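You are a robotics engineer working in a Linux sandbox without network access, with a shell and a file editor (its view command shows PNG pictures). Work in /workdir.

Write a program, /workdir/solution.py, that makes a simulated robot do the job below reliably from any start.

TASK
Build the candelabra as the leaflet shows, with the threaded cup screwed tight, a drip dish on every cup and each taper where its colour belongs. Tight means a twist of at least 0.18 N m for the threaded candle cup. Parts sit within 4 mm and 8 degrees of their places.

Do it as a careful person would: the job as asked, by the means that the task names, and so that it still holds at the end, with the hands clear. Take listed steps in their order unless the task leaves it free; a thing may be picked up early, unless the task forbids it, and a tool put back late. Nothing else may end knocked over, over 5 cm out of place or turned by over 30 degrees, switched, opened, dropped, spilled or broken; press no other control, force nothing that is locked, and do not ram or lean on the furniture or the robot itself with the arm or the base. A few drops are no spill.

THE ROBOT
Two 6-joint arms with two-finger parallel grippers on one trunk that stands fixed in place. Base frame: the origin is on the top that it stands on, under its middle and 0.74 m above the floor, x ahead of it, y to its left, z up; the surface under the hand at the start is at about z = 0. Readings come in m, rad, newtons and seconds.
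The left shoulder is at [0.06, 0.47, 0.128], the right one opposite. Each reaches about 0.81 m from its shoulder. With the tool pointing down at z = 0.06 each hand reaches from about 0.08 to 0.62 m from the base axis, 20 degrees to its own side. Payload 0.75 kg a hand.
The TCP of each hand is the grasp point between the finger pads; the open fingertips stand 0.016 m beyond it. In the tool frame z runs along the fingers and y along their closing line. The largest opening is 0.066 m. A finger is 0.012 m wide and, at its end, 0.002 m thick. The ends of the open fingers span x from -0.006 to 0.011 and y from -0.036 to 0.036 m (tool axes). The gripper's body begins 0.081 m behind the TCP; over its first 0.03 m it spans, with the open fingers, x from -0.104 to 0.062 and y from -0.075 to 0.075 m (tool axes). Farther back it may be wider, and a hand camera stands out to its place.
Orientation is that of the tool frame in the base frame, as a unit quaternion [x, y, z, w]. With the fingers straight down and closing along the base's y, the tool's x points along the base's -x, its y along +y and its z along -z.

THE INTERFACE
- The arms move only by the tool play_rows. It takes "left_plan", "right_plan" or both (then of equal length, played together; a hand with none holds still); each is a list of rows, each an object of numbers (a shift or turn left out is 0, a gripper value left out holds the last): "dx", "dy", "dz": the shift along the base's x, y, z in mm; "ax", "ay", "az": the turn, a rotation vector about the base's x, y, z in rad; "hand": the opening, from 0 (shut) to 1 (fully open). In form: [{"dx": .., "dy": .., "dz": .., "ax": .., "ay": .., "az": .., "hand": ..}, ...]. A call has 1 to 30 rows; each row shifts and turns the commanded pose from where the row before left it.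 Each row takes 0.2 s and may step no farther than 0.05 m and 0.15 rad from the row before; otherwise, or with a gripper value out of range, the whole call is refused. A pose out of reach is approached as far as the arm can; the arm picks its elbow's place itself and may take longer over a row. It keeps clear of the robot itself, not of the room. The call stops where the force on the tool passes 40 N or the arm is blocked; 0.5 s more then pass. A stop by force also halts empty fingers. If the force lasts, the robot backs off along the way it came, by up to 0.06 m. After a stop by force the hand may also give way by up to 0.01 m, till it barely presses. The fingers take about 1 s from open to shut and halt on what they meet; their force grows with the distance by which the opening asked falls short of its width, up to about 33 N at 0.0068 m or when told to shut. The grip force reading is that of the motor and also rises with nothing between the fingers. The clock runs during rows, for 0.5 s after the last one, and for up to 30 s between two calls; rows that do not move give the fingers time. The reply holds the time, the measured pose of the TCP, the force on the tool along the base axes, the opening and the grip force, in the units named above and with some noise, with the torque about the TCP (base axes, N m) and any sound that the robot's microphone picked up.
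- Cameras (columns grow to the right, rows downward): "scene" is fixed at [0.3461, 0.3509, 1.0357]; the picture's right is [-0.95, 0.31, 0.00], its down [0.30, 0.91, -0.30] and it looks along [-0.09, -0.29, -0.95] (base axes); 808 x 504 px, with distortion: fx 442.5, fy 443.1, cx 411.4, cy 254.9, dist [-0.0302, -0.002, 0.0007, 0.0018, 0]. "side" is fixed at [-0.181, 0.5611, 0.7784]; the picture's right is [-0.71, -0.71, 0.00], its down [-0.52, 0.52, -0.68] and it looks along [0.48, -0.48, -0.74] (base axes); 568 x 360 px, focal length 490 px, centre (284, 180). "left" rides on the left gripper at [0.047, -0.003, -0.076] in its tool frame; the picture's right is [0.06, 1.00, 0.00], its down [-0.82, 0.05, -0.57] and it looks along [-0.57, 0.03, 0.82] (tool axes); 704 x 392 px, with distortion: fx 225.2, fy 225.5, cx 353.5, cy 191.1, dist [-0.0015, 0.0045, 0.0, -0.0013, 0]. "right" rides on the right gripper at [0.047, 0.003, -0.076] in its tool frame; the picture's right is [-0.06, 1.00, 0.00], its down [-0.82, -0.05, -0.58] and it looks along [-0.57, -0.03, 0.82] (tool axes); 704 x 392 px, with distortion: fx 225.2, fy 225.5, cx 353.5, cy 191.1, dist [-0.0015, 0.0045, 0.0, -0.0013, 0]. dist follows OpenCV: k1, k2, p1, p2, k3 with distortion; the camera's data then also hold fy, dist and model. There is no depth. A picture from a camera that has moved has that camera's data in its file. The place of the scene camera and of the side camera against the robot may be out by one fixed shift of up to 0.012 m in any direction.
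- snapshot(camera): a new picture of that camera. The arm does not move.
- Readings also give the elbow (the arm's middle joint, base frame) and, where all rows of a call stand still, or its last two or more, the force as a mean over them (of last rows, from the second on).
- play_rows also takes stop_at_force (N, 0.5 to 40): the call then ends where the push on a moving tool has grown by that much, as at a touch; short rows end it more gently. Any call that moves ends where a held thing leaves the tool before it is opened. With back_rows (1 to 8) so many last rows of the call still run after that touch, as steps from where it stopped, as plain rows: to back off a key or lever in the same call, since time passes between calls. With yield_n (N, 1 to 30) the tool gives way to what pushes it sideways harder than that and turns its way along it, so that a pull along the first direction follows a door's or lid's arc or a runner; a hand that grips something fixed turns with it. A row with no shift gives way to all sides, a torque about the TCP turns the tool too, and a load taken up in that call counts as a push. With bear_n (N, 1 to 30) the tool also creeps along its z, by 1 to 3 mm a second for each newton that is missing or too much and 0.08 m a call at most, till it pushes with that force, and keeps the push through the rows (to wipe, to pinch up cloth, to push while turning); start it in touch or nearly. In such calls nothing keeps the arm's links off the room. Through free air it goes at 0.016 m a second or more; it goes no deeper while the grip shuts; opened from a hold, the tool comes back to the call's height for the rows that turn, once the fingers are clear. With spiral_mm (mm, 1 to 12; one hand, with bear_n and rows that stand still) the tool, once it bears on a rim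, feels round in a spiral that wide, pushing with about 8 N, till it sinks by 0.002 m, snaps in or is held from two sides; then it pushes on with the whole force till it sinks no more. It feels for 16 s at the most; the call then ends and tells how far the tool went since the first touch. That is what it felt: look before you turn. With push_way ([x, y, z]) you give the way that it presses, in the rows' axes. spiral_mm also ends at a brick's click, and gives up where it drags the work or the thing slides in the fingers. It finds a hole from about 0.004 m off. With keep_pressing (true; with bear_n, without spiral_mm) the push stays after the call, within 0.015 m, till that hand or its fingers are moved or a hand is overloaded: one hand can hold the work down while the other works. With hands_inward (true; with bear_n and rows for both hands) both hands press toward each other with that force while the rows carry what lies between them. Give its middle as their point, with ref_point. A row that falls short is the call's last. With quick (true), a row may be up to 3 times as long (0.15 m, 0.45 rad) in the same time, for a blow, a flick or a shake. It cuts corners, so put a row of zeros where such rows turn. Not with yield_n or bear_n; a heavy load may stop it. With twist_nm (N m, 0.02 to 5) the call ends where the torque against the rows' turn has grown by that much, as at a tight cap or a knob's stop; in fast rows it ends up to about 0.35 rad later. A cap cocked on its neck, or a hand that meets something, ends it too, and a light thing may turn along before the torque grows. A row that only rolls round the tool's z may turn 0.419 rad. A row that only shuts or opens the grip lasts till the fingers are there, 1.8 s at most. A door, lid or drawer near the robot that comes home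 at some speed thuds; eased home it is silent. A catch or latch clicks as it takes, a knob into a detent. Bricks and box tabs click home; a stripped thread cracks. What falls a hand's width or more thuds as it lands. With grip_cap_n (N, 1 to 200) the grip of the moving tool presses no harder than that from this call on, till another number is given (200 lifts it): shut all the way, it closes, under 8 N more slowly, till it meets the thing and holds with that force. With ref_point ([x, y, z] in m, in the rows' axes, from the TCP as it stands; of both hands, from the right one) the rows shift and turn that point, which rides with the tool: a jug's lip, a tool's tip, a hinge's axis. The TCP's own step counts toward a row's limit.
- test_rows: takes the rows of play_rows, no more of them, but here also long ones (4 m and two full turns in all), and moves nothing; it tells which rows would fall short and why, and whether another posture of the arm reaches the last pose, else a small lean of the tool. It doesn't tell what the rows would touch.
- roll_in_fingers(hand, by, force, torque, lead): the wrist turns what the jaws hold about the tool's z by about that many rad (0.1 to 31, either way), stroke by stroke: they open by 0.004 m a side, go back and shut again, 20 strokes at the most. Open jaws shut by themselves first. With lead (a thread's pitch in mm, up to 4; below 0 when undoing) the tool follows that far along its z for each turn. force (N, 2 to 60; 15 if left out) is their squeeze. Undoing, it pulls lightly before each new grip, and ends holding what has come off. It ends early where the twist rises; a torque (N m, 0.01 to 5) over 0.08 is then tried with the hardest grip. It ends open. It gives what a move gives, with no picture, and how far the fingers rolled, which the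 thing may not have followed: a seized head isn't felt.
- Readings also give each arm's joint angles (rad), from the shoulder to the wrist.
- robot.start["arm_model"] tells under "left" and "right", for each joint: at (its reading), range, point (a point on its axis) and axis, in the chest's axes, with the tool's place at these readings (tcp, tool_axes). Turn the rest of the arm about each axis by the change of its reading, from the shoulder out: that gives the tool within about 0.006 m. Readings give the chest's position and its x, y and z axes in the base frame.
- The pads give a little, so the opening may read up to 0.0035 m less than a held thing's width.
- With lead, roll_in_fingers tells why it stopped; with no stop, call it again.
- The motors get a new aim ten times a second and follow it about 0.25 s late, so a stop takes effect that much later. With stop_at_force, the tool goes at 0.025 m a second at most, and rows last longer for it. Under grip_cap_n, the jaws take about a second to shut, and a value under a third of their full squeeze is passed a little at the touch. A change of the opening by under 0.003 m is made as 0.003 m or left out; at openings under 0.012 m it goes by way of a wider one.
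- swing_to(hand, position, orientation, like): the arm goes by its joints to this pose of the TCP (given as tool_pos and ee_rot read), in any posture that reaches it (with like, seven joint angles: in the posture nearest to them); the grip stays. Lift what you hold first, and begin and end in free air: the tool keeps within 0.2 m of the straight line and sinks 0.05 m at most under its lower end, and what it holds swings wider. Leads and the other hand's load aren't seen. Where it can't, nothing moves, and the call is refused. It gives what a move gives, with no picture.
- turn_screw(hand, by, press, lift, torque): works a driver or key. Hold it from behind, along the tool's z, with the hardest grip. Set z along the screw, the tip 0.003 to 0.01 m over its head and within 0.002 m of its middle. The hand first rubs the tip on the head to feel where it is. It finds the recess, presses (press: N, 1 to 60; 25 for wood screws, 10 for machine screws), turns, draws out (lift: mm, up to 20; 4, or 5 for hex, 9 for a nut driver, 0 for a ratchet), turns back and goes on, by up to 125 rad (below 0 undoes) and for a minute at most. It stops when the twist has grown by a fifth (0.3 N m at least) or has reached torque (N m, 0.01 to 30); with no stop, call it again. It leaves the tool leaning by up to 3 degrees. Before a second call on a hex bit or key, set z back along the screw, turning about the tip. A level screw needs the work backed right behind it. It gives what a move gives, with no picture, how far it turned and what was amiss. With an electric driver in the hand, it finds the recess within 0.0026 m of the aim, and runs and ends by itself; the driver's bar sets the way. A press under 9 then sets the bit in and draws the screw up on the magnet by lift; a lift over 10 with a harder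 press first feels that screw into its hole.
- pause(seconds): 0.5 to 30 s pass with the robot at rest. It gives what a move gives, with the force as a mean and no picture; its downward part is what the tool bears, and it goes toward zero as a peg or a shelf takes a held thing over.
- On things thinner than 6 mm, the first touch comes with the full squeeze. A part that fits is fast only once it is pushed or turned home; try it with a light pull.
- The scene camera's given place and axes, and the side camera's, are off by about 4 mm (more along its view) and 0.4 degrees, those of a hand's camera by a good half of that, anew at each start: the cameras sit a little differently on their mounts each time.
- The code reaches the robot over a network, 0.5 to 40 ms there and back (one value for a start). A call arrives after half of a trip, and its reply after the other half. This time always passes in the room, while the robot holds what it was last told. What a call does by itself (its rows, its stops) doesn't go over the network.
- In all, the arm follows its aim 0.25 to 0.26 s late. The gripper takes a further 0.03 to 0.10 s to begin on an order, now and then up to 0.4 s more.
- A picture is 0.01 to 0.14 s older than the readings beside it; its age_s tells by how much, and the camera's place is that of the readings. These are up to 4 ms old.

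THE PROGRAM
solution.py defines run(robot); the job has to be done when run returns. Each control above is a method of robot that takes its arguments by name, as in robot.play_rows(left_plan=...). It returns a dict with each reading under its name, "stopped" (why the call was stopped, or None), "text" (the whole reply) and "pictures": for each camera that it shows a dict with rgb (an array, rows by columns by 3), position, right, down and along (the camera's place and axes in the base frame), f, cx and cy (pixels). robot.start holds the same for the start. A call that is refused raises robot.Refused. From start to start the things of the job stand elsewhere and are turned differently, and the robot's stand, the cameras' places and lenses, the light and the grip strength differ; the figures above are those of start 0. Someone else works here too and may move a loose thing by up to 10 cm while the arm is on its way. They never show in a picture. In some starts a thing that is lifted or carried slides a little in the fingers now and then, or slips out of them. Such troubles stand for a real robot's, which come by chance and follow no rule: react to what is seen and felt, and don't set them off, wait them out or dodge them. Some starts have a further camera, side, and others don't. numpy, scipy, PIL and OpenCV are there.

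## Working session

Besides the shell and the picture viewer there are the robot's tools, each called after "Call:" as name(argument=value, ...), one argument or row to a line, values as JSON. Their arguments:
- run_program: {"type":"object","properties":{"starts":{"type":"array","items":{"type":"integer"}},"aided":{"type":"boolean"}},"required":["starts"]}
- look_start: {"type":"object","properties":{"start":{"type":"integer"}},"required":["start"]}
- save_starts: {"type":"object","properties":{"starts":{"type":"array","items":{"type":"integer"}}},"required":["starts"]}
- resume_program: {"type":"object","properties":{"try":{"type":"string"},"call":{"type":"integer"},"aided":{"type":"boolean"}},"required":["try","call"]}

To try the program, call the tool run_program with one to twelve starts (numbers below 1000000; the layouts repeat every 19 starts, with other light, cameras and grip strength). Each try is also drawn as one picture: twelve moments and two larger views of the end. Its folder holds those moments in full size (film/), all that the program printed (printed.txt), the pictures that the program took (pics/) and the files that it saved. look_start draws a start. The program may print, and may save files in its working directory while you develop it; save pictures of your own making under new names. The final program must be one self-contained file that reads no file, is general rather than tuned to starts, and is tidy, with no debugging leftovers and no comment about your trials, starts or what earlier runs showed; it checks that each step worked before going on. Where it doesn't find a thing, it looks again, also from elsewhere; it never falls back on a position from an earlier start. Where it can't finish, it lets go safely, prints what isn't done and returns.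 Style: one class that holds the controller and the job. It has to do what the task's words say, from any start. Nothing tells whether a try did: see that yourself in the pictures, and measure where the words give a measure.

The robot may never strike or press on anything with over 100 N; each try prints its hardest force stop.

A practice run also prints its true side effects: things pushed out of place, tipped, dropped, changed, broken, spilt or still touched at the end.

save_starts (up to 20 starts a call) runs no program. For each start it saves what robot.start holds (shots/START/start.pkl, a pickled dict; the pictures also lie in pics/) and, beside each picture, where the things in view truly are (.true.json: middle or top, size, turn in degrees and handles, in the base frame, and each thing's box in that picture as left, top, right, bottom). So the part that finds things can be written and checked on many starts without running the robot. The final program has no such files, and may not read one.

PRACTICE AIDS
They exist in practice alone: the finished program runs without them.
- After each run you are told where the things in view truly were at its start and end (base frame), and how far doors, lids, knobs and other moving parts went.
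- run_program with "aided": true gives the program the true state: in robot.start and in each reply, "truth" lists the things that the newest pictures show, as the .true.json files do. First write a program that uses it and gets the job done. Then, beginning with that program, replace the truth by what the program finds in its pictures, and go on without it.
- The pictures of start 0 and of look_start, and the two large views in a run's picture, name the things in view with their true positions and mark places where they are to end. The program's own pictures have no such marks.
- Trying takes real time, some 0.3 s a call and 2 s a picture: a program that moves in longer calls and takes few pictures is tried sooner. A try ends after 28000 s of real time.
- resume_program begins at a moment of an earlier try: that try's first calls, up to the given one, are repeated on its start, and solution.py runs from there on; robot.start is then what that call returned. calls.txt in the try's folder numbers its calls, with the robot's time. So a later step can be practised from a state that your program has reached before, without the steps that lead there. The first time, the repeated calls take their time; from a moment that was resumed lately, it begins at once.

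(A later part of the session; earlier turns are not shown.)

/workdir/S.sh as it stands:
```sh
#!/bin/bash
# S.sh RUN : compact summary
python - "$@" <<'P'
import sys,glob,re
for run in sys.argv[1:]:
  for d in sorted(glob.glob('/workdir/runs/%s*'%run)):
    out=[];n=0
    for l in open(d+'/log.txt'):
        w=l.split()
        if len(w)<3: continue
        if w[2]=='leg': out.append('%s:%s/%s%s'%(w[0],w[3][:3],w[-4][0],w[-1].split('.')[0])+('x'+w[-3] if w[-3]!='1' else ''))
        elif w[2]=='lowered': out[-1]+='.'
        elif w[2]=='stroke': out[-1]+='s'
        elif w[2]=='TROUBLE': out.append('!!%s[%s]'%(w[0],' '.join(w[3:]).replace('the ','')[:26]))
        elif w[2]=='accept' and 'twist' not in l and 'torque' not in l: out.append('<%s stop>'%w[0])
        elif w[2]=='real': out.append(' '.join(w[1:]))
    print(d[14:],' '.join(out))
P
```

```bash
cd /workdir && cat src/p5.py src/dev.py
```

```text
    # Moving.  A move that goes wrong raises RuntimeError, from which the job recovers.

    def play(self, hand, poses, opening=None, touching=False, **options):
        """Commands the tool through poses; tells whether nothing stopped it, as only a `touching` move may be."""
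        twists = []
        for before, after in zip([hand.command, *poses], poses):
            twist = difference(after, before)
            count = int(max(np.linalg.norm(twist[:3]) / 0.048, np.linalg.norm(twist[3:]) / 0.14)) + 1
            twists += [twist / count] * count
        rows = [dict(zip(("dx", "dy", "dz", "ax", "ay", "az"), map(float, twist * ROW_UNITS))) for twist in twists]
        if opening is not None:
            rows[0]["hand"] = min(opening * MM / FULL_OPENING, 1.0)
        for first in range(0, len(rows), 30):
            if not self.accept(hand, self.robot.play_rows(**{hand.name + "_plan": rows[first:first + 30]}, **options)):
                if touching:
                    return False
                raise RuntimeError(f"the {hand.name} arm was stopped on its way")
        hand.command = poses[-1]
        return True

    def accept(self, hand, reply):
        """Takes in the reply to a hand's move; tells whether the move went as commanded."""
        for each in self.hands:
            self.read(each, reply)
        stopped = reply["stopped"] or "out of reach" in reply["text"]
        if stopped:
            self.note("accept", reply["stopped"] or "out of reach")
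            hand.command, hand.command_known = hand.reading, False
            hand.headings, hand.bias = np.zeros(6), np.zeros(6)
        part = self.part_in(hand)
        if part and hand.grasp and (not self.holds(hand) or "left the tool" in str(reply["stopped"])):
            self.lose(part, fallen=True)
            hand.grasp = None
            raise RuntimeError(f"the {part.kind} slipped out of the fingers")
        return not stopped

    def part_in(self, hand):
        return next((thing for thing in self.things if thing.parent is hand), None)

    @staticmethod
    def holds(hand):
        return -5 < hand.gap / MM - hand.grasp.width < 4

    @staticmethod
    def aim_for(hand, angles):
        """Where the soft joints have to be sent to come to these readings."""
        load = np.r_[0, gravity_load(*arm_chain(hand.shoulder, angles)), 0]
        return angles + hand.bias - JOINT_SAG * load + hand.headings * (JOINT_FRICTION + LOAD_FRICTION * np.abs(load))

    def follow(self, hand, postures, **options):
        """Moves through joint readings, and learns by how much the joints fall short of them."""
        aims = []
        for before, after in zip([hand.angles, *postures], postures):
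            hand.headings = np.where(np.abs(after - before) > 0.0004, np.sign(after - before), hand.headings)
            aims += [self.aim_for(hand, angles) for angles in ([after] if aims else [before, after])]
        if self.play(hand, [arm_chain(hand.shoulder, aim)[0] for aim in aims], **options) and not options.get("touching"):
            hand.bias = np.clip(hand.bias + postures[-1] - hand.angles, -0.04, 0.04)

    def fix_command(self, hand):
        """Names the pose that the arm is to hold, since the rows count from one that isn't known after a stop."""
        tool = arm_chain(hand.shoulder, self.aim_for(hand, hand.angles))[0]
        try:
            reply = self.robot.swing_to(hand=hand.name, position=tool[:3, 3].tolist(), like=hand.joints.tolist(),
                                        orientation=Rotation.from_matrix(tool[:3, :3]).as_quat().tolist())
        except self.robot.Refused:
            return
        hand.command, hand.command_known = tool, True
        self.accept(hand, reply)

    def angles_for(self, hand, tool):
        """The joint readings at which the tool truly has this pose."""
        errors = self.state[hand.index]
        angles = arm_angles(hand.shoulder + errors[BASE], tool @ shift(*-errors[TOOL]))
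        angles = angles - self.joint_errors(hand, angles) @ errors[:BASE.start]
        backlash = np.clip(hand.backlash + (angles - hand.angles) / 0.005, -1, 1)
        return angles + errors[BACKLASH] * (backlash - hand.backlash)

    def glide(self, hand, tool, step=12 * MM, **options):
        """Moves the tool along a straight line."""
        start = self.pose_of(hand)
        twist = difference(tool, start)
        count = int(max(np.linalg.norm(twist[:3]) / step, np.linalg.norm(twist[3:]) / 0.06)) + 1
        postures = [self.angles_for(hand, nudged(start, twist * (row + 1) / count)) for row in range(count)]
        self.follow(hand, postures, **options)

    def reach(self, hand, tool, tolerance=1.2 * MM):
        """Glides to a pose in free air and makes up for what the soft joints fall short."""
        for _ in range(4):
            self.glide(hand, tool)
            if np.linalg.norm(difference(tool, self.pose_of(hand))[:3]) < tolerance:
                break

    def trim(self, hand, offset):
        """Shifts the tool a little, coming in from the same side each time so that the joints stick alike."""
        goal = shift(*offset) @ hand.command
        sideways = np.cross([0, 0, 1], goal[:3, 3] - hand.shoulder)
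        back = 3 * MM * sideways / np.linalg.norm(sideways) + [0, 0, 8 * MM]
        self.play(hand, [shift(*share * back) @ goal for share in (1, 1, 0.4, 0, 0)])

    def sink(self, hand, depth, sideways=(0, 0)):
        """Lowers the tool slowly without turning its aim."""
        shares = np.linspace(0, 1, int(depth / (2.6 * MM)) + 2)[1:]
        poses = [shift(*share * np.r_[sideways, -depth]) @ hand.command for share in shares]
        return self.play(hand, poses, touching=True)

    def lower(self, hand, goal, firmly_below=0.0):
        """Lowers the held part to a pose, or till it meets something; gives the height that is left.

        Only within `firmly_below` of the goal, where the part slides in a guide, is it pushed on past a first check.
        """
        def miss():
            return difference(goal, self.pose_of(self.part_in(hand)))[:3]

        checks, steered = 0, np.zeros(2)
        while checks <= 2 * (4 * MM < -miss()[2] < firmly_below) and -miss()[2] > 1.2 * MM:
            before = miss()
            depth = np.clip(-before[2], 3 * MM, 5 * MM)
            sideways = np.clip(steered + 0.5 * before[:2], -3 * MM, 3 * MM) - steered
            steered += sideways
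            moved_on = self.sink(hand, depth, sideways)
            self.note("down", np.r_[miss(), 0, 0, 0])
            checks += 3 * (not moved_on) + ((miss() - before)[2] < 0.3 * depth)
        return -miss()[2]

    def roll(self, hand, angle, pace=0.13, lead=0.0, **options):
        """Rolls the tool about its own axis; tells whether nothing stopped it."""
        angles = np.linspace(0, angle, int(abs(angle) / pace) + 2)[1:]
        return self.play(hand, [hand.command @ shift(0, 0, lead * each) @ turn(0, 0, each) for each in angles],
                         touching=True, **options)

    def rise(self, hand, height):
        """Lifts the tool straight up, as far as the arm's reach allows."""
        while height > 5 * MM and self.angles_for(hand, shift(0, 0, height) @ self.pose_of(hand))[2] < 0.35:
            height -= 5 * MM
        self.glide(hand, shift(0, 0, height) @ self.pose_of(hand))

    def set_opening(self, hand, opening, force=GRIP_FORCE):
        self.play(hand, [hand.command], opening, touching=True, grip_cap_n=force)

    def travel(self, hand, tool, opening=None):
        """Takes the tool to a pose by a way that keeps clear of everything known."""
        hand.bias = np.zeros(6)
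        if not hand.command_known:
            self.fix_command(hand)
        postures = self.free_way(hand, self.angles_for(hand, tool), opening)
        if postures is None:
            raise RuntimeError(f"the {hand.name} arm has no free way")
        hand.free_height = 0.0
        self.follow(hand, postures, opening=opening)
        hand.free_height = tool[2, 3]

    # Planning.

    def layout(self):
        """The kind and pose of everything that isn't in a hand, by id."""
        return {id(thing): (thing.kind, self.pose_of(thing)) for thing in [*self.known(), self.trunk]
                if self.lineage(thing)[-1].kind != "hand"}

    @staticmethod
    def obstacles(layout, without=None, extra=np.zeros((0, 3))):
        clouds = [moved(pose, shape_of(kind).cloud) for key, (kind, pose) in layout.items() if key != id(without)]
        return cKDTree(np.vstack([extra, *clouds]), balanced_tree=False)

    def other(self, hand):
        return self.hands[hand is self.hands[0]]

    def arm_shell(self, hand):
        """Points on the outside of an arm as it stands."""
        tool, points, _ = self.true_chain(hand)
        spheres = np.vstack([placed(tool, hand_spheres(66)), link_spheres(points)])
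        return np.vstack([spheres[:, :3] + spheres[:, 3:] * way for way in (*np.eye(3), *-np.eye(3))])

    def free_way(self, hand, goal, opening):
        """Postures, one to a row, that lead to the goal without touching anything."""
        obstacles = self.obstacles(self.layout(), extra=self.arm_shell(self.other(hand)))
        spheres = hand_spheres(max(int(hand.gap / MM), opening or 0))
        for thing in self.known():
            if self.lineage(thing)[-1] is hand:
                cloud = moved(inverse(self.pose_of(hand)) @ self.pose_of(thing), shape_of(thing.kind).cloud[::4])
                spheres = np.vstack([spheres, np.c_[cloud, np.zeros(len(cloud))]])
        errors = hand.joint_errors @ self.state[hand.index][:BASE.start]
        floor = 0.17 * (self.foot.local is None)

        def room(angles):
            tool, points, _ = arm_chain(hand.shoulder, angles + errors)
            gripper = placed(tool, spheres)
            most = min(headroom(gripper) - floor, body_room(angles), 0.035)
            return clearance(obstacles, np.vstack([gripper, link_spheres(points)]), most)

        start, random = hand.angles, np.random.default_rng(0)
        ends = [arm_chain(hand.shoulder, angles)[0] for angles in (start, goal)]
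        ways = [[start, goal]]
        for scale in np.linspace(0.2, 1.0, 120):
            lifts = random.normal([0, 0, 0.1, 0, 0, 0], [0.07, 0.07, 0.06, 0.15, 0.15, 0.15], (2, 6)) * scale
            vias = [arm_angles(hand.shoulder, nudged(end, lift)) for end, lift in zip(ends, lifts)]
            vias.append(arm_angles(hand.shoulder, nudged(arm_chain(hand.shoulder, (start + goal) / 2)[0], lifts.sum(axis=0))))
            ways += [[start, *chosen, goal] for chosen in (vias[:1], vias[1:2], vias[2:], vias[:2])
                     if all(strain(hand, via) < np.inf for via in chosen)]
        ways.sort(key=lambda way: sum(self.rows_between(*leg) for leg in zip(way, way[1:])))
        rooms = room(start), room(goal)
        for wanted in (0.03, 0.018, 0.01):
            for way in ways:
                postures = np.vstack([np.linspace(before, after, int(self.rows_between(before, after)) + 2)[1:]
                                      for before, after in zip(way, way[1:])])
                checks = np.vstack([postures[:-1], (postures + np.vstack([start, postures[:-1]])) / 2])
                if all(room(angles) > min(wanted, *(end - 3 * MM + 0.004 * self.rows_between(angles, fixed)
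                                                    for end, fixed in zip(rooms, (start, goal))))
                       for angles in random.permutation(checks)):
                    return list(postures)
        return None

    @staticmethod
    def rows_between(before, after):
        """Enough rows for a move of the joints that no row is too long or turns too far."""
        step = np.abs(after - before)
        return max(np.linalg.norm(step * [0.65, 0.65, 0.5, 0.15, 0.2, 0]) / 0.04, np.linalg.norm(step) / 0.095)

    def postures_for(self, hand, tools):
        """About the joint readings for poses of the tool, good enough to judge them by."""
        return arm_angles(hand.shoulder, tools) - self.state[hand.index][:6]

    def site(self, kind, pose, grasps, lift, obstacles):
        """The ways to take or leave a part at a pose: for each hand and grasp, a bound on the cost and the best way."""
        tools = pose @ spins_of(kind)[None] @ np.array([grasp.pose for grasp in grasps])[:, None]
        slant = np.where(tools[..., 2, 2] < -0.45, 4 * tools[..., 2, 1] ** 2, np.inf)
        slant += sum(3 * np.exp(-np.linalg.norm((tools - tool) * [2, 2, 2, 25], axis=(2, 3))) for tool in self.setbacks)
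        costs = np.array([slant + sum(strain(hand, self.postures_for(hand, shift(0, 0, z) @ tools)) for z in (0, lift))
                          for hand in self.hands])

        @lru_cache(maxsize=None)
        def best(side, index):
            hand, spheres, result = self.hands[side], hand_spheres(grasps[index].opening), (np.inf, None)
            for spin in np.argsort(costs[side, index]):
                cost, tool = costs[side, index, spin], tools[index, spin]
                if cost >= result[0]:
                    break
                swept = np.vstack([placed(shift(0, 0, z) @ tool, spheres) for z in (0, 0.012, lift / 2, lift)])
                if headroom(swept) < -1.5 * MM or headroom(swept[swept[:, 3] > 0]) < 2 * MM:
                    continue
                links = link_spheres(arm_chain(hand.shoulder, arm_angles(hand.shoulder, tool))[1])
                room = clearance(surface_of(kind), placed(inverse(pose), swept), 10 * MM) + 1.5 * MM
                room = clearance(obstacles, np.vstack([swept, links]), room)
                if room > 3 * MM:
                    result = min(result, (cost + 3 * np.exp(-room / (4 * MM)), tool), key=lambda way: way[0])
            return result

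        return Record(pose=pose, grasps=grasps, bounds=costs.min(axis=2), best=best)

    def transfer(self, part, source, target, seating=False):
        """The best way to take a part from one site to another with one hand, if there is any."""
        dislikes = np.array([grasp.dislike for grasp in source.grasps])
        bounds, best = dislikes + source.bounds / 2 + target.bounds, Record(cost=np.inf)
        for side, index in zip(*np.unravel_index(np.argsort(bounds, axis=None), bounds.shape)):
            if bounds[side, index] >= best.cost:
                break
            first, take = source.best(side, index)
            second, give = target.best(side, index) if take is not None else (np.inf, None)
            if dislikes[index] + first / 2 + second < best.cost:
                best = Record(cost=dislikes[index] + first / 2 + second, hand=self.hands[side], part=part, take=take,
                              grasp=source.grasps[index], source=source.pose, seating=seating,
                              target=give @ inverse(take) @ source.pose)
        return best if best.cost < np.inf else None

    def free_spots(self, kind, obstacles):
        """Places on the table with room around them for a part: some that both hands reach, and some for each."""
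        spots = np.array([shift(x, y, 0) for x in np.arange(0.08, 0.56, 0.02) for y in np.arange(-0.46, 0.47, 0.02)])
        flat = cKDTree(obstacles.data[obstacles.data[:, 2] < 0.3, :2])
        room = flat.query(spots[:, :2, 3])[0] - np.abs(shape_of(kind).vertices[:, :2]).max()
        tools = spots[:, None] @ np.array([spin @ shift(0, 0, 0.05) @ pointing(tilt * DEGREE)
                                           for spin in spins_of("cup")[::4] for tilt in (10, 35)])
        left, right = (strain(hand, self.postures_for(hand, tools)).min(axis=1) for hand in self.hands)
        crowding = np.where(room > 0.025, 40 * np.maximum(0.08 - room, 0) + 2 * np.abs(spots[:, 1, 3]), np.inf)
        chosen = []
        for cost in [left + right] * 6 + [3 * left, 3 * right] * 3:
            if (cost + crowding).min() < np.inf:
                chosen.append(spots[np.argmin(cost + crowding)])
                crowding[np.linalg.norm((spots - chosen[-1])[:, :2, 3], axis=1) < 0.06] = np.inf
        return chosen

    @staticmethod
    def stands(kind, spots, tilt=0):
        """Poses in which a part may be set down at the spots, tilted by so many degrees."""
        rest = grounded(kind, turn(tilt * DEGREE, 0, 0))
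        yaws = range(0, 360, 45) if tilt else range(0, 180, 45) if kind.endswith("arm") else (0,)
        return [spot @ turn(0, 0, yaw * DEGREE) @ rest for spot in spots for yaw in yaws]

    def route(self, part, seat, lift, layout, stops):
        """Transfers that bring a part to its seat, with so many stops on the table; None if there are none."""
        @lru_cache(maxsize=None)
        def site(place, purpose):
            return self.site(part.kind, poses[place], grasps_of(part.kind, purpose), HOVER, obstacles)

        @lru_cache(maxsize=None)
        def leg(start, end):
            purposes = ("carry", "turn") if upright[start] and upright[end] else ("turn",)
            return next(filter(None, (self.transfer(part, site(start, each), site(end, each)) for each in purposes)), None)

        @lru_cache(maxsize=None)
        def last(start):
            purpose = "screw" if part.kind == "cup" else "carry" if upright[start] else "turn"
            if upright[start] or part.kind == "taper":
                return self.transfer(part, site(start, purpose), goal(purpose), seating=True)
            return None

        @lru_cache(maxsize=None)
        def goal(purpose):
            return self.site(part.kind, seat, grasps_of(part.kind, purpose), lift, obstacles)

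        poses, obstacles = [layout[id(part)][1]], self.obstacles(layout, without=part)
        if stops:
            spots = self.free_spots(part.kind, obstacles)
            poses += self.stands(part.kind, spots)
            poses += self.stands(part.kind, spots[::2], max(RESTS[part.kind][:2])) if poses[0][2, 2] < 0.9 else []
        upright, places = [pose[2, 2] > 0.9 for pose in poses], range(1, len(poses))
        routes = [[[last(0)]],
                  ([leg(0, stop), last(stop)] for stop in places if last(stop)),
                  ([leg(0, first), leg(first, stop), last(stop)] for first in places if leg(0, first)
                   for stop in islice(filter(last, places), 3))][stops]
        return min(islice(filter(all, routes), 8), key=self.cost_of, default=None)

    @staticmethod
    def cost_of(route):
        return sum(leg.cost + 2 for leg in route)


# ---- development tail
import pickle, time, traceback, os
def fmt(v):
    if isinstance(v,np.ndarray) and v.shape==(6,): return '[%.1f %.1f %.1f | %.1f %.1f %.1f]'%(*(v[:3]*1000),*np.degrees(v[3:]))
    if isinstance(v,np.ndarray): return str(np.round(v,3).tolist())
    return '%.2f'%v if isinstance(v,float) else str(v)
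LOG=open('log.txt','w');RESUME=None
class Tap:
    def __init__(s,robot): s.r=robot;s.start=robot.start;s.n=0;s.t=0;s.Refused=robot.Refused;s.calls=[];s.last=None
    def __getattr__(s,name):
        def call(**kw):
            s.n+=1;r=getattr(s.r,name)(**kw);s.t=r.get('time_s',s.t);s.last=r
            s.calls.append((s.n,name,kw,{k:v for k,v in r.items() if k!='pictures'}))
            return r
        return call
def say(*v):
    LOG.write('%d %.0fs '%(TAP.n,TAP.t)+' '.join(map(fmt,v))+'\n');LOG.flush()
class Dev(CandelabraBuilder):
    def note(s,*v): s.flush();say(*v)
    def dump(s): return {k:x for k,x in s.__dict__.items() if k not in('robot','pending')}
    def view_of(s,camera):
        s.flush();v=super().view_of(camera);pic=dict(TAP.last['pictures'][camera.kind]);pic['rgb']=cv2.imencode('.png',pic['rgb'])[1]
        pickle.dump((s.dump(),camera,pic,TAP.last.get('truth')),open('look%03d.pkl'%TAP.n,'wb'));s.pending=(TAP.n,v,TAP.last.get('truth'));return v
    def flush(s):
        if not getattr(s,'pending',None): return
        n,v,T=s.pending;s.pending=None
        LOG.write('   look %d %s: '%(n,v.camera.kind)+' '.join('%s%s%.0f'%(t.kind[:3],'+' if v.fits[id(t)].good else '!',v.fits[id(t)].agreement*100) for t in s.things if v.fits.get(id(t)))+(' MISSING '+','.join(t.kind for t in s.missing()) if s.missing() else '')+'\n')
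    def play(s,*a,**k): s.flush();return super().play(*a,**k)
    def advance(s):
        pickle.dump(s.dump(),open('chk%03d.pkl'%TAP.n,'wb'));say('CHK');return super().advance()
def run(robot):
    global TAP
    TAP=Tap(robot);t0=time.time();c0=time.process_time()
    try:
        if RESUME:
            b=Dev.__new__(Dev);d=pickle.load(open(RESUME[0],'rb'));b.__dict__.update(d[0] if isinstance(d,tuple) else d);b.robot=TAP;TAP.n=RESUME[1];b.survey=lambda:None
            del b.survey;AGAIN(b)
        else: b=Dev(TAP);MAIN(b)
        b.flush()
    except Exception: say(traceback.format_exc());print(traceback.format_exc()[-600:])
    pickle.dump(TAP.calls,open('calls.pkl','wb'));pickle.dump(b.dump(),open('end.pkl','wb'))
    say('real %.0f cpu %.0f'%(time.time()-t0,time.process_time()-c0))
def MAIN(b): b.build()
def AGAIN(b): b.work();b.tried(b.withdraw)
```

```bash
cd /workdir && sed -n 1,270p src/p6.py
```

```text
    def leaflet_steps(self):
        """What goes where, in the leaflet's order; `entry` is how far above its seat a part meets its holder."""
        def step(kind, holder, place, entry, play, colour=None):
            lift = entry + (34 if holder is self.post and kind != "cup" else 20)
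            return Record(kind=kind, colour=colour, holder=holder, place=place, entry=entry * MM, lift=lift * MM,
                          play=play * MM, short=(8 if kind == "cup" else 4.5) * MM, part=None)

        long_arm, short_arm, cup = (self.named(kind)[0] for kind in ("long arm", "short arm", "cup"))
        steps = [step("long arm", self.post, np.eye(4), 68, 1.2),
                 step("bead", self.post, shift(0, 0, 18 * MM), 50, 1.0),
                 step("short arm", self.post, shift(0, 0, 42 * MM) @ turn(0, 0, np.pi / 2), 26, 1.2),
                 step("collar", self.post, shift(0, 0, 60 * MM), 8, 1.0),
                 step("cup", self.post, shift(0, 0, 70 * MM), 12, 0.6)]
        cups = [(long_arm, 110, "blue"), (long_arm, -110, "blue"), (short_arm, 80, "pink"), (short_arm, -80, "pink"),
                (cup, 0, "cream")]
        steps += [step("dish", holder, shift(x * MM, 0, 20 * MM), 26, 0.65) for holder, x, _ in cups]
        return steps + [step("taper", holder, shift(x * MM, 0, 22 * MM), 24, 0.45, colour) for holder, x, colour in cups]

    def next_move(self, steps, layout, used):
        """Of the steps that the leaflet lets be next, the hardest one that can be done, and the best route for it."""
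        steps = [step for step in steps if step.kind == steps[0].kind][:1 if steps[0].kind == "dish" else None]
        for stops in range(3):
            moves = []
            for step in steps:
                seat = layout[id(step.holder)][1] @ step.place
                parts = [part for part in self.named(step.kind, step.colour) if id(part) in layout and id(part) not in used]
                routes = list(filter(None, (self.route(part, seat, step.lift, layout, stops) for part in parts)))
                moves += [(step, min(routes, key=self.cost_of))] if routes else []
            if moves:
                return max(moves, key=lambda move: self.cost_of(move[1]))
        return steps[0], None

    def steps_left(self):
        return [step for step in self.steps if step.part is None]

    def built_ids(self):
        return {id(thing) for thing in self.things if self.is_built(thing)}

    def rehearse(self, layout, limit):
        """The cost of all steps that are left, gone through in the mind; infinite if one can't be done."""
        layout, steps, used, cost = dict(layout), self.steps_left(), self.built_ids(), 0
        while steps:
            step, route = self.next_move(steps, layout, used)
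            if route is None:
                return np.inf
            used.add(id(route[-1].part))
            around = self.obstacles({key: entry for key, entry in layout.items() if key not in used})
            room = around.query(moved(route[-1].target, shape_of(step.kind).cloud), distance_upper_bound=0.1)[0].min()
            cost += self.cost_of(route) + 30 * np.exp(-room / (8 * MM))
            if cost >= limit or room < 10 * MM:
                return np.inf
            layout[id(route[-1].part)] = step.kind, route[-1].target
            steps = [other for other in steps if other is not step]
        return cost

    # Finding things.

    @staticmethod
    def lookout(hand, inward, radius, height):
        """A pose with the fingers down, `inward` degrees round from straight ahead of the shoulder."""
        way = -np.sign(hand.shoulder[1]) * inward * DEGREE
        return shift(*hand.shoulder[:2], height) @ turn(0, 0, way) @ shift(radius, 0, 0) @ pointing(0)

    def stand_aside(self, hand):
        aside = self.lookout(hand, -30, 0.19, 0.28)
        if np.linalg.norm((self.pose_of(hand) - aside)[:3, 3]) > 0.05:
            self.travel(hand, aside)

    def take_turn(self, hand):
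        """Clears the other hand out of the way."""
        self.stand_aside(self.other(hand))

    def viewpoints(self, hand, point, distance):
        """Poses from which the hand's camera sees a point well, with the fingertips `distance` short of it."""
        obstacles, options = self.obstacles(self.layout()), []
        for azimuth in range(0, 360, 20):
            for tilt in (10, 27, 45):
                tool = shift(*point) @ turn(0, 0, azimuth * DEGREE) @ pointing(tilt * DEGREE) @ shift(0, 0, -FINGERTIP - distance)
                cost = strain(hand, self.postures_for(hand, tool)) + ((tilt - 27) / 25) ** 2
                if cost < np.inf and clearance(obstacles, placed(tool, hand_spheres(66)), 0.03) > 0.02:
                    options.append((cost, tool))
        return [tool for _, tool in sorted(options, key=lambda option: option[0])]

    def calibrate_camera(self, hand, view):
        """Finds where a hand's camera sits from the fingertips that it shows."""
        tips = [self.new_body(finger.kind + "tip", hand, finger.local, colour="dark") for finger in hand.fingers]
        for _ in range(3):
            for tip in tips:
                self.confirm(view, tip, {None: screen(shape_of(tip.kind), np.eye(4))})

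    def scan(self, camera, least=0.62):
        """Takes a picture, and searches it for what is missing."""
        view, leaflet = self.view_of(camera), self.named("leaflet")[0]
        self.study(view)
        fit = view.fits.get(id(leaflet))
        if fit is not None and not fit.good:
            local, leaflet.local = leaflet.local, None
            self.claim(view, least)
            leaflet.local = local if leaflet.local is None else leaflet.local
        else:
            self.claim(view, least)
        return view

    def survey(self):
        """Looks the table over with all cameras."""
        for hand in self.hands:
            self.stand_aside(hand)
        for camera in self.fixed_cameras:
            self.scan(camera)
        for hand in self.hands:
            for inward in (20, 70):
                self.travel(hand, self.lookout(hand, inward, 0.22, 0.27))
                self.calibrate_camera(hand, self.scan(hand.camera))
            self.stand_aside(hand)

    def lacking(self):
        return [thing for thing in self.missing() if thing.kind not in ("leaflet", "rack")]

    def cameras_for_search(self):
        """Brings one camera after the other into place: near where a thing was last seen, then all over the table."""
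        places = [thing.last_seen * [1, 1, 0] for thing in self.lacking() if thing.last_seen is not None]
        for hand in self.hands:
            if any(np.linalg.norm(self.pose_of(hand)[:2, 3] - place[:2]) < 0.15 for place in places):
                yield hand.camera
        for hand in self.hands:
            self.stand_aside(hand)
        yield from self.fixed_cameras
        for place in places + [np.array([x, y, 0]) for x in (0.2, 0.45) for y in (-0.3, 0, 0.3)]:
            for hand in self.hands:
                for tool in self.viewpoints(hand, place + [0, 0, 0.1], 0.12)[:1]:
                    if self.part_in(hand) is None:
                        self.take_turn(hand)
                        self.travel(hand, tool)
                        yield hand.camera

    def search(self):
        """Looks for the parts that are missing till all are found, the second time round in any attitude."""
        for least in (0.62, 0.52):
            for camera in self.cameras_for_search() if self.lacking() else ():
                self.scan(camera, least)
                if not self.lacking():
                    return
            for thing in self.lacking():
                thing.fallen = True

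    def find_post_turn(self):
        """Looks at the square post from close by with both hands to learn how it is turned."""
        for hand in self.hands:
            for tool in self.viewpoints(hand, moved(self.pose_of(self.post), [0, 0, 0.075]), 0.04)[:1]:
                self.take_turn(hand)
                self.travel(hand, tool)
                view = self.look(hand, self.foot)
                if not self.post_turn_known():
                    self.fit_post_turn(view)
        if not self.post_turn_known():
            raise RuntimeError("the post can't be seen")
        self.arranged = False

    def fit_post_turn(self, view):
        """Tries all turns of the post, judged by the long arm once that is on it."""
        witness = self.steps[0].part or self.post
        screens = [faces for key, faces in self.screens(view).items() if key not in (id(witness), id(self.post))]
        pose, jacobian = self.seen_from(view.camera, self.foot)
        prior = carry(88 * MM * pose[:3, 2]) @ jacobian
        prior = prior @ self.covariance @ prior.T + both(pose) @ np.diag(spread(0.3, 0.3, 0, 5) ** 2) @ both(pose).T
        fits = [align(view, colour_map(view, "brass"), shape_of(witness.kind),
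                      pose @ shift(0, 0, 88 * MM) @ turn(0, 0, yaw * DEGREE), prior, screens) for yaw in range(0, 180, 9)]
        best = max(filter(None, fits), key=lambda fit: fit.support, default=None)
        if best:
            yaw = np.arctan2(*(inverse(pose) @ best.pose)[1::-1, 0])
            self.attach(self.post, self.foot, self.pose_of(self.foot) @ shift(0, 0, 88 * MM) @ turn(0, 0, yaw), spread(0, spin=5))
            self.confirm(view, witness)

    # The job.

    def arrange(self):
        """Chooses how the arms go on the square post; moves the foot if the job can't be done where it stands."""
        layout, foot, built = self.layout(), self.pose_of(self.foot), self.built_ids()
        around = self.obstacles({key: entry for key, entry in layout.items() if key not in built})
        offsets = [np.zeros(3)] + [radius * way for radius in (0.04, 0.08, 0.13) for way in ring(1, 0, 12)]
        offsets.sort(key=lambda offset: np.linalg.norm(offset) + 0.6 * np.linalg.norm((foot[:3, 3] + offset)[:2] - BEST_STAND))
        for offset in [np.zeros(3)] + [offset for offset in offsets if offset.any()]:
            stand, leg = shift(*offset) @ foot, None
            there = {key: (kind, shift(*offset) @ pose if key in built else pose) for key, (kind, pose) in layout.items()}
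            if offset.any():
                swept = [moved(pose, shape_of(kind).cloud[::5]) + share * offset for share in (0.3, 0.6, 1)
                         for key, (kind, pose) in layout.items() if key in built]
                if around.query(np.vstack(swept), distance_upper_bound=0.1)[0].min() < 15 * MM:
                    continue
                leg = self.shifting(offset, layout)
            screwing = self.site("cup", stand @ shift(0, 0, 158 * MM), grasps_of("cup", "screw"), self.steps[4].lift, around)
            if offset.any() and leg is None or screwing.bounds.min() > 3:
                continue
            best, chosen = np.inf, None
            for quarter in (0,) if self.steps[0].part else (0, 1):
                post = there[id(self.post)][1] @ turn(0, 0, quarter * np.pi / 2)
                cost = self.rehearse({**there, id(self.post): ("post", post)}, best)
                self.note("arrange", offset, quarter, cost, screwing.bounds.min())
                if cost < best:
                    best, chosen = cost, quarter
            if chosen is not None:
                self.post.local = self.post.local @ turn(0, 0, chosen * np.pi / 2)
                if leg:
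                    self.drag_foot(leg, offset)
                break
        self.arranged = True

    def shifting(self, offset, layout):
        """The best way to slide the foot by an offset without turning it."""
        foot, obstacles = self.pose_of(self.foot), self.obstacles(layout, without=self.foot)
        around = self.obstacles({key: entry for key, entry in layout.items() if key not in self.built_ids()})
        source = self.site("foot", foot, grasps_of("foot", "carry"), HOVER, obstacles)

        def best(side, index):
            take = source.best(side, index)[1]
            tools = np.array([shift(*share * offset + [0, 0, z]) @ take for share, z in ((0.5, 0), (1, 0), (1, HOVER))])
            room = min(clearance(around, placed(tool, hand_spheres(66))) for tool in tools)
            return strain(self.hands[side], self.postures_for(self.hands[side], tools)).sum() if room > 8 * MM else np.inf, tools[1]

        return self.transfer(self.foot, source, Record(bounds=0, best=best))

    def drag_foot(self, leg, offset):
        """Slides the foot over the table, since it is too heavy to lift."""
        hand = leg.hand
        self.grip(leg, HARDEST_GRIP)
        start = self.pose_of(hand)
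        try:
            self.glide(hand, shift(*offset + [0, 0, 3 * MM]) @ start, step=5 * MM, touching=True)
        finally:
            self.follow(hand, [hand.angles], touching=True)
            rest = shift(*(self.pose_of(hand) - start)[:2, 3], 0) @ leg.source
            self.let_go(hand)
            self.attach(self.foot, None, rest, spread(5, 0.2, 0.2))
            self.loosen(self.post, spread(0, spin=30))
        self.rise(hand, HOVER)
        self.look(hand, self.foot)

    def grip(self, leg, force):
        """Steers the open fingers round a part and shuts them."""
        hand, part = leg.hand, leg.part
        self.attempt, held = leg.take, inverse(leg.take) @ leg.source
        self.take_turn(hand)
        self.travel(hand, shift(0, 0, HOVER) @ leg.take, leg.grasp.opening)
        self.loosen(part, self.doubt_about(part, 1))
        for height in (20 * MM, 0):
            self.look(hand, part)
            if np.linalg.norm((self.pose_of(part) - leg.source)[:3, 3]) > 12 * MM:
                raise RuntimeError(f"the {part.kind} has moved")
            self.reach(hand, shift(0, 0, height) @ self.pose_of(part) @ inverse(held), (3 if height else 1.2) * MM)
        self.set_opening(hand, 0, force)
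        hand.grasp = Record(**{**vars(leg.grasp), "pose": inverse(held)}, step=None)
        self.note("grip", part.kind, hand.gap * 1000)
        if not self.holds(hand):
            self.let_go(hand)
            self.loosen(part, self.doubt_about(part, 5))
            raise RuntimeError(f"the fingers missed the {part.kind}")

    def pick(self, leg):
        """Takes a part and lifts it."""
        hand, part = leg.hand, leg.part
        self.grip(leg, GRIP_FORCE)
        held = inverse(self.pose_of(hand)) @ self.pose_of(part)
        held[1, 3] -= moved(held @ hand.grasp.pose @ inverse(leg.grasp.pose), leg.grasp.point)[1]
        self.attach(part, hand, self.pose_of(hand) @ held, spread(1.2, 1.2, 1.5, 1.5) * [1, 0.3, 1, 1, 1.3, 1])
        self.rise(hand, HOVER)
        self.look(hand, part)

    def let_go(self, hand):
        opening, hand.grasp = hand.grasp.opening - 4, None
```

```bash
cd /workdir && sed -n 271,530p src/p6.py
```

```text
        self.set_opening(hand, opening)

    def tool_for(self, hand, pose):
        """The tool's pose at which the held part has the given one."""
        return pose @ inverse(self.pose_of(self.part_in(hand))) @ self.pose_of(hand)

    def set_down(self, hand, target):
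        """Sets the held part down on the table."""
        part, self.attempt = self.part_in(hand), target @ hand.grasp.pose
        self.travel(hand, self.tool_for(hand, shift(0, 0, HOVER) @ target))
        self.loosen(part, self.doubt_about(part, 0.7))
        self.look(hand, part)
        self.glide(hand, self.tool_for(hand, shift(0, 0, 10 * MM) @ target))
        self.lower(hand, shift(*(self.pose_of(part) - target)[:2, 3], -2 * MM) @ target, HOVER)
        rest = shift(*(self.pose_of(part) - target)[:2, 3], 0) @ target
        self.let_go(hand)
        self.attach(part, None, rest, self.resting_spread(part, rest, 3, 3))
        part.fallen = True
        if 0.5 < rest[2, 2] < 0.98:
            self.lose(part)
        self.rise(hand, HOVER)
        if part.local is not None:
            self.look(hand, part)

    def get_rid_of(self, hand):
        """Takes what a hand was left holding to its seat by another way, or else to a free spot on the table."""
        part, step, obstacles = self.part_in(hand), hand.grasp.step, self.obstacles(self.layout())

        def target_for(pose, lift, most):
            cost, tool = self.site(part.kind, pose, [hand.grasp], lift, obstacles).best(int(hand is self.hands[1]), 0)
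            return tool @ inverse(hand.grasp.pose) if cost < most else None

        self.take_turn(hand)
        if step and self.arranged and self.post_turn_known():
            target = target_for(self.pose_of(step.holder) @ step.place, step.lift, 9)
            if target is not None:
                return self.seat(hand, step, inverse(self.pose_of(step.holder)) @ target)
        for tilt in (0, *RESTS.get(part.kind, ())):
            for stand in self.stands(part.kind, self.free_spots(part.kind, obstacles), tilt):
                target = target_for(stand, HOVER, 12)
                if target is not None:
                    return self.set_down(hand, target)
        raise RuntimeError(f"there is no room to set the {part.kind} down")

    def seat(self, hand, step, place):
        """Brings the held part to its place on the step's holder and lets go of it there."""
        part, holder, hand.grasp.step = self.part_in(hand), step.holder, step

        def seat(height, aside=(0, 0)):
            return self.pose_of(holder) @ shift(*aside, height) @ place

        self.attempt = seat(0) @ hand.grasp.pose
        self.travel(hand, self.tool_for(hand, seat(step.lift)))
        self.loosen(part, self.doubt_about(part, 0.7))
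        self.loosen(self.foot, spread(1.5))
        self.look(hand, part, holder)
        self.glide(hand, self.tool_for(hand, seat(step.entry + 10 * MM)), step=4 * MM)
        for attempt in range(14):
            aside = step.play * np.sqrt(attempt) * np.array([np.cos(2.4 * attempt), np.sin(2.4 * attempt)])
            self.line_up(hand, step, lambda height: seat(step.entry + height, aside))
            left = self.lower(hand, seat(0), step.entry - 7 * MM)
            self.note("lowered", attempt, difference(seat(0), self.pose_of(part)))
            self.loosen(part, self.doubt_about(part, 0.4))
            self.loosen(self.foot, spread(0.5))
            self.look(hand, part, holder)
            self.note("looked", attempt, difference(seat(0), self.pose_of(part)))
            if left < step.short:
                break
            self.play(hand, [shift(0, 0, z) @ hand.command for z in np.linspace(0, step.entry + 10 * MM - left, 6)[1:]])
            self.loosen(self.foot, spread(0.5))
        else:
            raise RuntimeError(f"the {part.kind} doesn't go into its place")
        if part.kind == "cup":
            self.attach(part, holder, seat(5.5 * MM), spread(0.3, 1, 0.5))
            self.set_opening(hand, 0, HARDEST_GRIP)
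            return self.tighten(hand, step)
        self.let_go(hand)
        self.attach(part, holder, seat(0), spread(0.6, 0.6, 1.5, 2 * part.kind.endswith("arm")))
        return self.leave(hand, step, part)

    def leave(self, hand, step, part):
        """Draws the hand away from a part that it has put in place."""
        self.loosen(self.foot, spread(1.5))
        self.loosen(self.post, spread(0, spin=1.5))
        step.part = part
        self.rise(hand, HOVER)
        self.verify(hand, step)
        self.note("left", difference(self.pose_of(step.holder) @ step.place, self.pose_of(part))[:3] * 1000)

    def verify(self, hand, step):
        """Makes sure by eye that a part sits in its place; if it doesn't, its step is to be done again."""
        part = step.part
        for attempt in range(4):
            if attempt:
                tools = self.viewpoints(hand, moved(self.pose_of(part), shape_of(part.kind).middle), 0.07)
                if tools:
                    self.travel(hand, tools[5 * (attempt - 1) % len(tools)])
                self.loosen(part, spread(0.6, 0.6, 1.5))
            fit = self.look(hand, part).fits.get(id(part))
            if fit is not None and fit.good:
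                return
        step.part = None
        self.lose(part, fallen=True)
        raise RuntimeError(f"the {part.kind} doesn't sit in its place")

    def line_up(self, hand, step, over_entry):
        """Steers the held part by eye till it hangs just over the place where it meets its holder."""
        part = self.part_in(hand)

        def miss():
            return difference(over_entry(3.5 * MM), self.pose_of(part))

        def lined_up():
            return np.hypot(*miss()[:2]) < step.play and abs(miss()[2]) < 2 * MM

        for _ in range(10):
            self.look(hand, part, step.holder)
            error = miss()
            self.note("line", error)
            if np.hypot(*error[3:5]) > 2.5 * DEGREE or np.hypot(*error[:2]) > 5 * MM or (
                    abs(error[5]) > 2 * DEGREE and part.kind.endswith("arm")):
                self.glide(hand, self.tool_for(hand, over_entry(10 * MM)), step=4 * MM)
            elif lined_up():
                return
            for _ in range(5):
                self.trim(hand, 0.7 * miss()[:3])
                self.note("   trim", miss())
                if lined_up():
                    break
        raise RuntimeError(f"the {part.kind} can't be lined up")

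    def tighten(self, hand, step):
        """Screws the gripped cup down, stroke by stroke, till it twice in a row resists with the full twist."""
        cup, stops, turned = self.named("cup")[0], 0, 0.0
        for stroke in range(16):
            start, torque = hand.angles[5], TIGHTENING_TORQUE - 0.05 * (stroke > 8)
            angle, pace = (0.55, 0.02) if stops else (2.7 - start, 0.13)
            stops = 0 if self.roll(hand, angle, pace, THREAD_LEAD, twist_nm=torque) else stops + 1
            turned += hand.angles[5] - start
            height = (inverse(self.pose_of(step.holder) @ step.place) @ self.pose_of(cup))[2, 3]
            self.note("stroke", stroke, stops, turned, height * 1000, hand.gap * 1000)
            if stops == 2 and height > 3 * MM and turned < 15:
                self.roll(hand, -2.7 - hand.angles[5], lead=THREAD_LEAD)  # cocked on the thread
                stops = 0
            self.set_opening(hand, 40)
            if stops == 2:
                hand.grasp = None
                return self.leave(hand, step, cup)
            self.regrip(hand, cup, -2.7 if hand.angles[5] > 2 or not stops else hand.angles[5] - 0.2)
        self.let_go(hand)
        raise RuntimeError("the cup doesn't get tight")

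    def regrip(self, hand, cup, roll):
        """Rolls the open fingers back to a reading of the last joint, and shuts them on the cup again."""
        def miss():
            return moved(self.pose_of(cup), hand.grasp.pose[:3, 3]) - self.pose_of(hand)[:3, 3]

        if not hand.command_known:
            self.fix_command(hand)
        self.roll(hand, roll - hand.angles[5])
        self.loosen(cup, spread(0.1, 1))
        self.loosen(self.foot, spread(1))
        self.look(hand, cup)
        for _ in range(3):
            self.note("centre", miss() * 1000)
            if np.abs(miss()).max() > 1.5 * MM:
                self.trim(hand, 0.7 * miss())
        self.set_opening(hand, 0, HARDEST_GRIP)
        if not self.holds(hand):
            if hand.gap < 20 * MM:
                self.lose(cup, fallen=True)
            self.let_go(hand)
            raise RuntimeError("the fingers missed the cup")

    def resume_screwing(self, step):
        """Takes hold of the cup that stands on its thread, and tightens it."""
        cup = self.named("cup")[0]
        site = self.site("cup", self.pose_of(cup), grasps_of("cup", "screw"), 20 * MM, self.obstacles(self.layout(), cup))
        leg = self.transfer(cup, site, site)
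        if leg is None:
            raise RuntimeError("no hand reaches the cup")
        self.grip(leg, HARDEST_GRIP)
        self.tighten(leg.hand, step)

    def note(self, *values):
        pass

    def recover(self):
        """Gets the hands up after something went wrong, and high if it isn't known where the foot stands."""
        for hand in self.hands:
            height = max(hand.free_height, 0.21 * (self.foot.local is None)) - self.pose_of(hand)[2, 3]
            if height > 10 * MM:
                self.rise(hand, height)

    def advance(self):
        """Does a step, or the next thing on the way to it."""
        self.attempt = None
        self.recover()
        self.search()
        for hand in self.hands:
            if self.part_in(hand):
                return self.get_rid_of(hand)
        if self.foot.local is None:
            raise RuntimeError("the foot isn't found")
        if not self.post_turn_known():
            return self.find_post_turn()
        if not self.arranged:
            return self.arrange()
        if not self.steps_left():
            return None
        if self.steps_left()[0].kind == "cup" and self.is_built(self.named("cup")[0]):
            return self.resume_screwing(self.steps_left()[0])
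        step, route = self.next_move(self.steps_left(), self.layout(), self.built_ids())
        if route is None:
            self.arranged = False
            raise RuntimeError(f"no {step.kind} can be brought to its place")
        leg, place = route[0], inverse(self.pose_of(step.holder)) @ route[0].target
        self.note("leg", step.kind, leg.hand.name, len(route), leg.cost, np.degrees(np.arccos(-leg.take[2, 2])))
        self.pick(leg)
        return self.seat(leg.hand, step, place) if leg.seating else self.set_down(leg.hand, leg.target)

    def tried(self, action):
        """Does something; tells whether it went well, and keeps away in future from a pose at which it didn't."""
        try:
            action()
            return True
        except (RuntimeError, self.robot.Refused) as trouble:
            print(f"Trouble: {trouble}.")
            self.note("TROUBLE", trouble)
            self.setbacks += [] if self.attempt is None else [self.attempt]
            return False

    def work(self):
        tries, fewest = 0, len(self.steps_left())
        while self.steps_left() and tries < 14:
            self.tried(self.advance)
            tries, fewest = (0, len(self.steps_left())) if len(self.steps_left()) < fewest else (tries + 1, fewest)

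    def withdraw(self):
        self.recover()
        for hand in self.hands:
            self.stand_aside(hand)

    def build(self):
        self.survey()
        self.work()
        self.tried(self.withdraw)


def run(robot):
    CandelabraBuilder(robot).build()
```

```bash
cd /workdir && ./S.sh 030; cat dv.py z1.py a40.py ed.py; ls runs | tail -8; du -sh runs; df -h /workdir | tail -1
```

```text
030_start12 23:lon/l14. 67:bea/l15. 97:sho/l14. 126:col/l15. 154:cup/l43x2 171:cup/l0.sssssss 247:dis/l27. 286:dis/r27. 314:dis/l27. 342:dis/r26. 374:dis/r39. 406:tap/r52 !!410[taper isn't where it was] 418:tap/r52 !!431[foot isn't where it was] 456:tap/r52 !!468[foot isn't where it was] 493:tap/r40. 522:tap/l26.............. !!755[taper doesn't go into its ]... 825:tap/r26.............. !!1101[taper doesn't go into its ].............. !!1349[taper doesn't go into its ] <1351 stop> !!1351[right arm was stopped on i] 1777s real 3373 cpu 154
030_start2 27:lon/l14. 73:bea/l26. 108:sho/l14. 140:col/l15 !!145[collar isn't where it was] 149:col/l15. 173:cup/l43x2 <180 stop> !!180[left arm was stopped on it] 181:cup/l43x2 204:cup/l0.sss !!260[fingers missed cup]sss <297 stop>s !!302[foot isn't where it was]ss 339:dis/l15. 364:dis/r26. 402:dis/l27. 442:dis/r26. 479:dis/r40. 516:tap/l39. 554:tap/l26. 589:tap/r39. 637:tap/r40. 672:tap/r26. 1214s real 1959 cpu 118
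030_start3 42:lon/l15. 85:bea/l46. 119:sho/l15. 156:col/l15. 181:cup/l45x2 201:cup/l0.sssssss 275:dis/l15. 309:dis/r14. 350:dis/r27. 386:dis/r27. 415:dis/r26 !!420[dish isn't where it was] 428:dis/r27. 461:tap/r46 !!474[foot isn't where it was] !!491[taper isn't where it was] 495:tap/r39 !!505[foot isn't where it was] 522:tap/l40.............. !!769[taper doesn't go into its ] !!772[foot isn't where it was] 791:tap/r39.. 859:tap/r26. 880:tap/l26 !!880[right arm has no free way] 1342s real 2275 cpu 137
030_start6 24:lon/l26.. 90:bea/l26. 131:sho/l27. 162:col/l27. 191:cup/l45x3 208:cup/r26x2 !!212[cup isn't where it was] 216:cup/l45x3 !!219[cup isn't where it was] 220:cup/r27x2 !!225[cup isn't where it was] !!230[no cup can be brought to i] !!230[no cup can be brought to i] !!230[no cup can be brought to i] !!230[no cup can be brought to i] 388s real 635 cpu 83
import pickle,json,time,sys,glob
for f in sorted(glob.glob('/workdir/src/p?.py')): pass
exec(compile(''.join(open(f).read() for f in sorted(glob.glob('/workdir/src/p?.py'))),'/workdir/all.py','exec'))
from truth import truth
from mont import mont
np.set_printoptions(precision=2,suppress=True,linewidth=170)
TN={'foot':'candelabra foot','long arm':'long candelabra arm','short arm':'short candelabra arm','bead':'china bead','collar':'china collar','dish':'drip dish','cup':'threaded candle cup'}
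def tname(t): return t.colour+' taper' if t.kind=='taper' else TN.get(t.kind)
def terr(T,thing,pose):
    c=moved(pose,shape_of(thing.kind).middle);d=[np.linalg.norm((c-t['centre'])[:2]) for t in T if t['name']==tname(thing)]
    return min(d)*1000 if d else -1
def overlay(b,view,s=1):
    im=cv2.resize(np.uint8(view.image[:,:,::-1]),None,fx=s,fy=s,interpolation=cv2.INTER_CUBIC);S=b.screens(view);E=inverse(b.pose_of(view.camera))
    for t in b.known()+(view.camera.parent.fingers if view.camera.parent else []):
        P=E@b.pose_of(t);l=contour(view,shape_of(t.kind),P,[f for k,f in S.items() if k!=id(t)]);f=view.fits.get(id(t))
        for x,y in (project(view,moved(P,l.points))+.5)*s-.5: im[int(y+.5):int(y+.5)+1+(s>2),int(x+.5):int(x+.5)+1+(s>2)]=(255,0,0) if f is None else (255,0,255) if f.good else (0,0,255)
    return im
import os
def rundir(r): return sorted(glob.glob(f'/workdir/runs/{r}*'))[0] if not os.path.isdir(str(r)) else r
def load(run,n,study=True):
    d,cam,pic,T=pickle.load(open(f'{rundir(run)}/look{n:03d}.pkl','rb'));b=CandelabraBuilder.__new__(CandelabraBuilder);b.__dict__.update(d)
    pic['rgb']=cv2.imdecode(pic['rgb'],-1);v=make_view(pic);v.camera=cam;v.fits={};v.rgb=pic['rgb'];v.truth=T
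    if study: b.study(v)
    return b,v
def looks(run): return sorted(int(f[-7:-4]) for f in glob.glob(rundir(run)+'/look*.pkl'))
def zoom(b,v,point,half,size=300,plain=False,flip=False):
    X=moved(inverse(b.pose_of(v.camera)),np.array(point));c=project(v,X);r=half*v.focal[0]/X[2];s=size/2/r
    im=cv2.warpAffine(v.rgb[:,:,::-1],np.array([[s,0,size/2-c[0]*s],[0,s,size/2-c[1]*s]]),(size,size),flags=cv2.INTER_CUBIC)
    if not plain:
      S=b.screens(v);E=inverse(b.pose_of(v.camera))
      for t in b.known()+(v.camera.parent.fingers if v.camera.parent else []):
        P=E@b.pose_of(t);l=contour(v,shape_of(t.kind),P,[f for k,f in S.items() if k!=id(t)]);f=v.fits.get(id(t))
        for (x,y),rim in zip((project(v,moved(P,l.points))-c)*s+size/2,l.rim):
            if 0<x<size-1 and 0<y<size-1: im[int(y):int(y)+2,int(x):int(x)+2]=(255,255,0) if f is None else ((255,0,255) if rim else (255,0,0)) if f.good else (0,0,255)
    return im
def mid(b,t): return moved(b.pose_of(t),shape_of(t.kind).middle)
from dv import *
import sys
ims=[]
for a in sys.argv[1:]:
    run,n,kind,half=a.split(':');b,v=load(run,int(n));ts=b.named(kind);E=b.pose_of(v.camera.parent or v.camera)[:3,3];t=min([t for t in ts if t.local is not None],key=lambda t:np.linalg.norm(mid(b,t)-E))
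    ims.append(zoom(b,v,mid(b,t),float(half)*MM,380))
while len(ims)%3: ims.append(ims[0]*0)
cv2.imwrite('v/z.png',np.vstack([np.hstack(ims[i:i+3]) for i in range(0,len(ims),3)]))
from dv import *
import sys
run,lo,hi=sys.argv[1],int(sys.argv[2]),int(sys.argv[3])
calls=pickle.load(open(rundir(run)+'/calls.pkl','rb'))
# rebuild commands backwards from a look pickle
L=[n for n in looks(run) if n<=lo][-1]
b,v=load(run,L,False)
for n,name,kw,r in calls:
    if n<=L or n>hi or name!='play_rows': continue
    h=b.hands[0] if 'left_plan' in kw else b.hands[1]
    c0=h.command.copy()
    for row in kw[h.name+'_plan']: h.command=nudged(h.command,np.array([row[k] for k in('dx','dy','dz','ax','ay','az')])/ROW_UNITS)
    a0=h.angles.copy();p0=h.reading.copy();b.read(h,r)
    aim=arm_angles(h.shoulder,h.command)
    if n>=lo: print(n,'cmd',np.round((h.command-c0)[:3,3]*1000,1),'got',np.round((h.reading-p0)[:3,3]*1000,1),'dq',np.round((h.angles-a0)*1000).astype(int),'aim-q',np.round((aim-h.angles)*1000).astype(int),'F',r[h.name+'_wrist_force'])
def sub(f,a,b,n=1):
    f='/workdir/src/'+f+'.py';s=open(f).read();assert s.count(a)>=1,(f,a);assert n==0 or s.count(a)==1,('many',f,a);open(f,'w').write(s.replace(a,b))
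def between(f,a,b,new):
    f='/workdir/src/'+f+'.py';s=open(f).read();i=s.index(a);j=s.index(b,i+1) if b else len(s);open(f,'w').write(s[:i]+new+s[j:])
029_start12
029_start2
029_start3
029_start6
030_start12
030_start2
030_start3
030_start6
2.6G	runs
/dev/vda        252G  4.9G   77G   6% /
```

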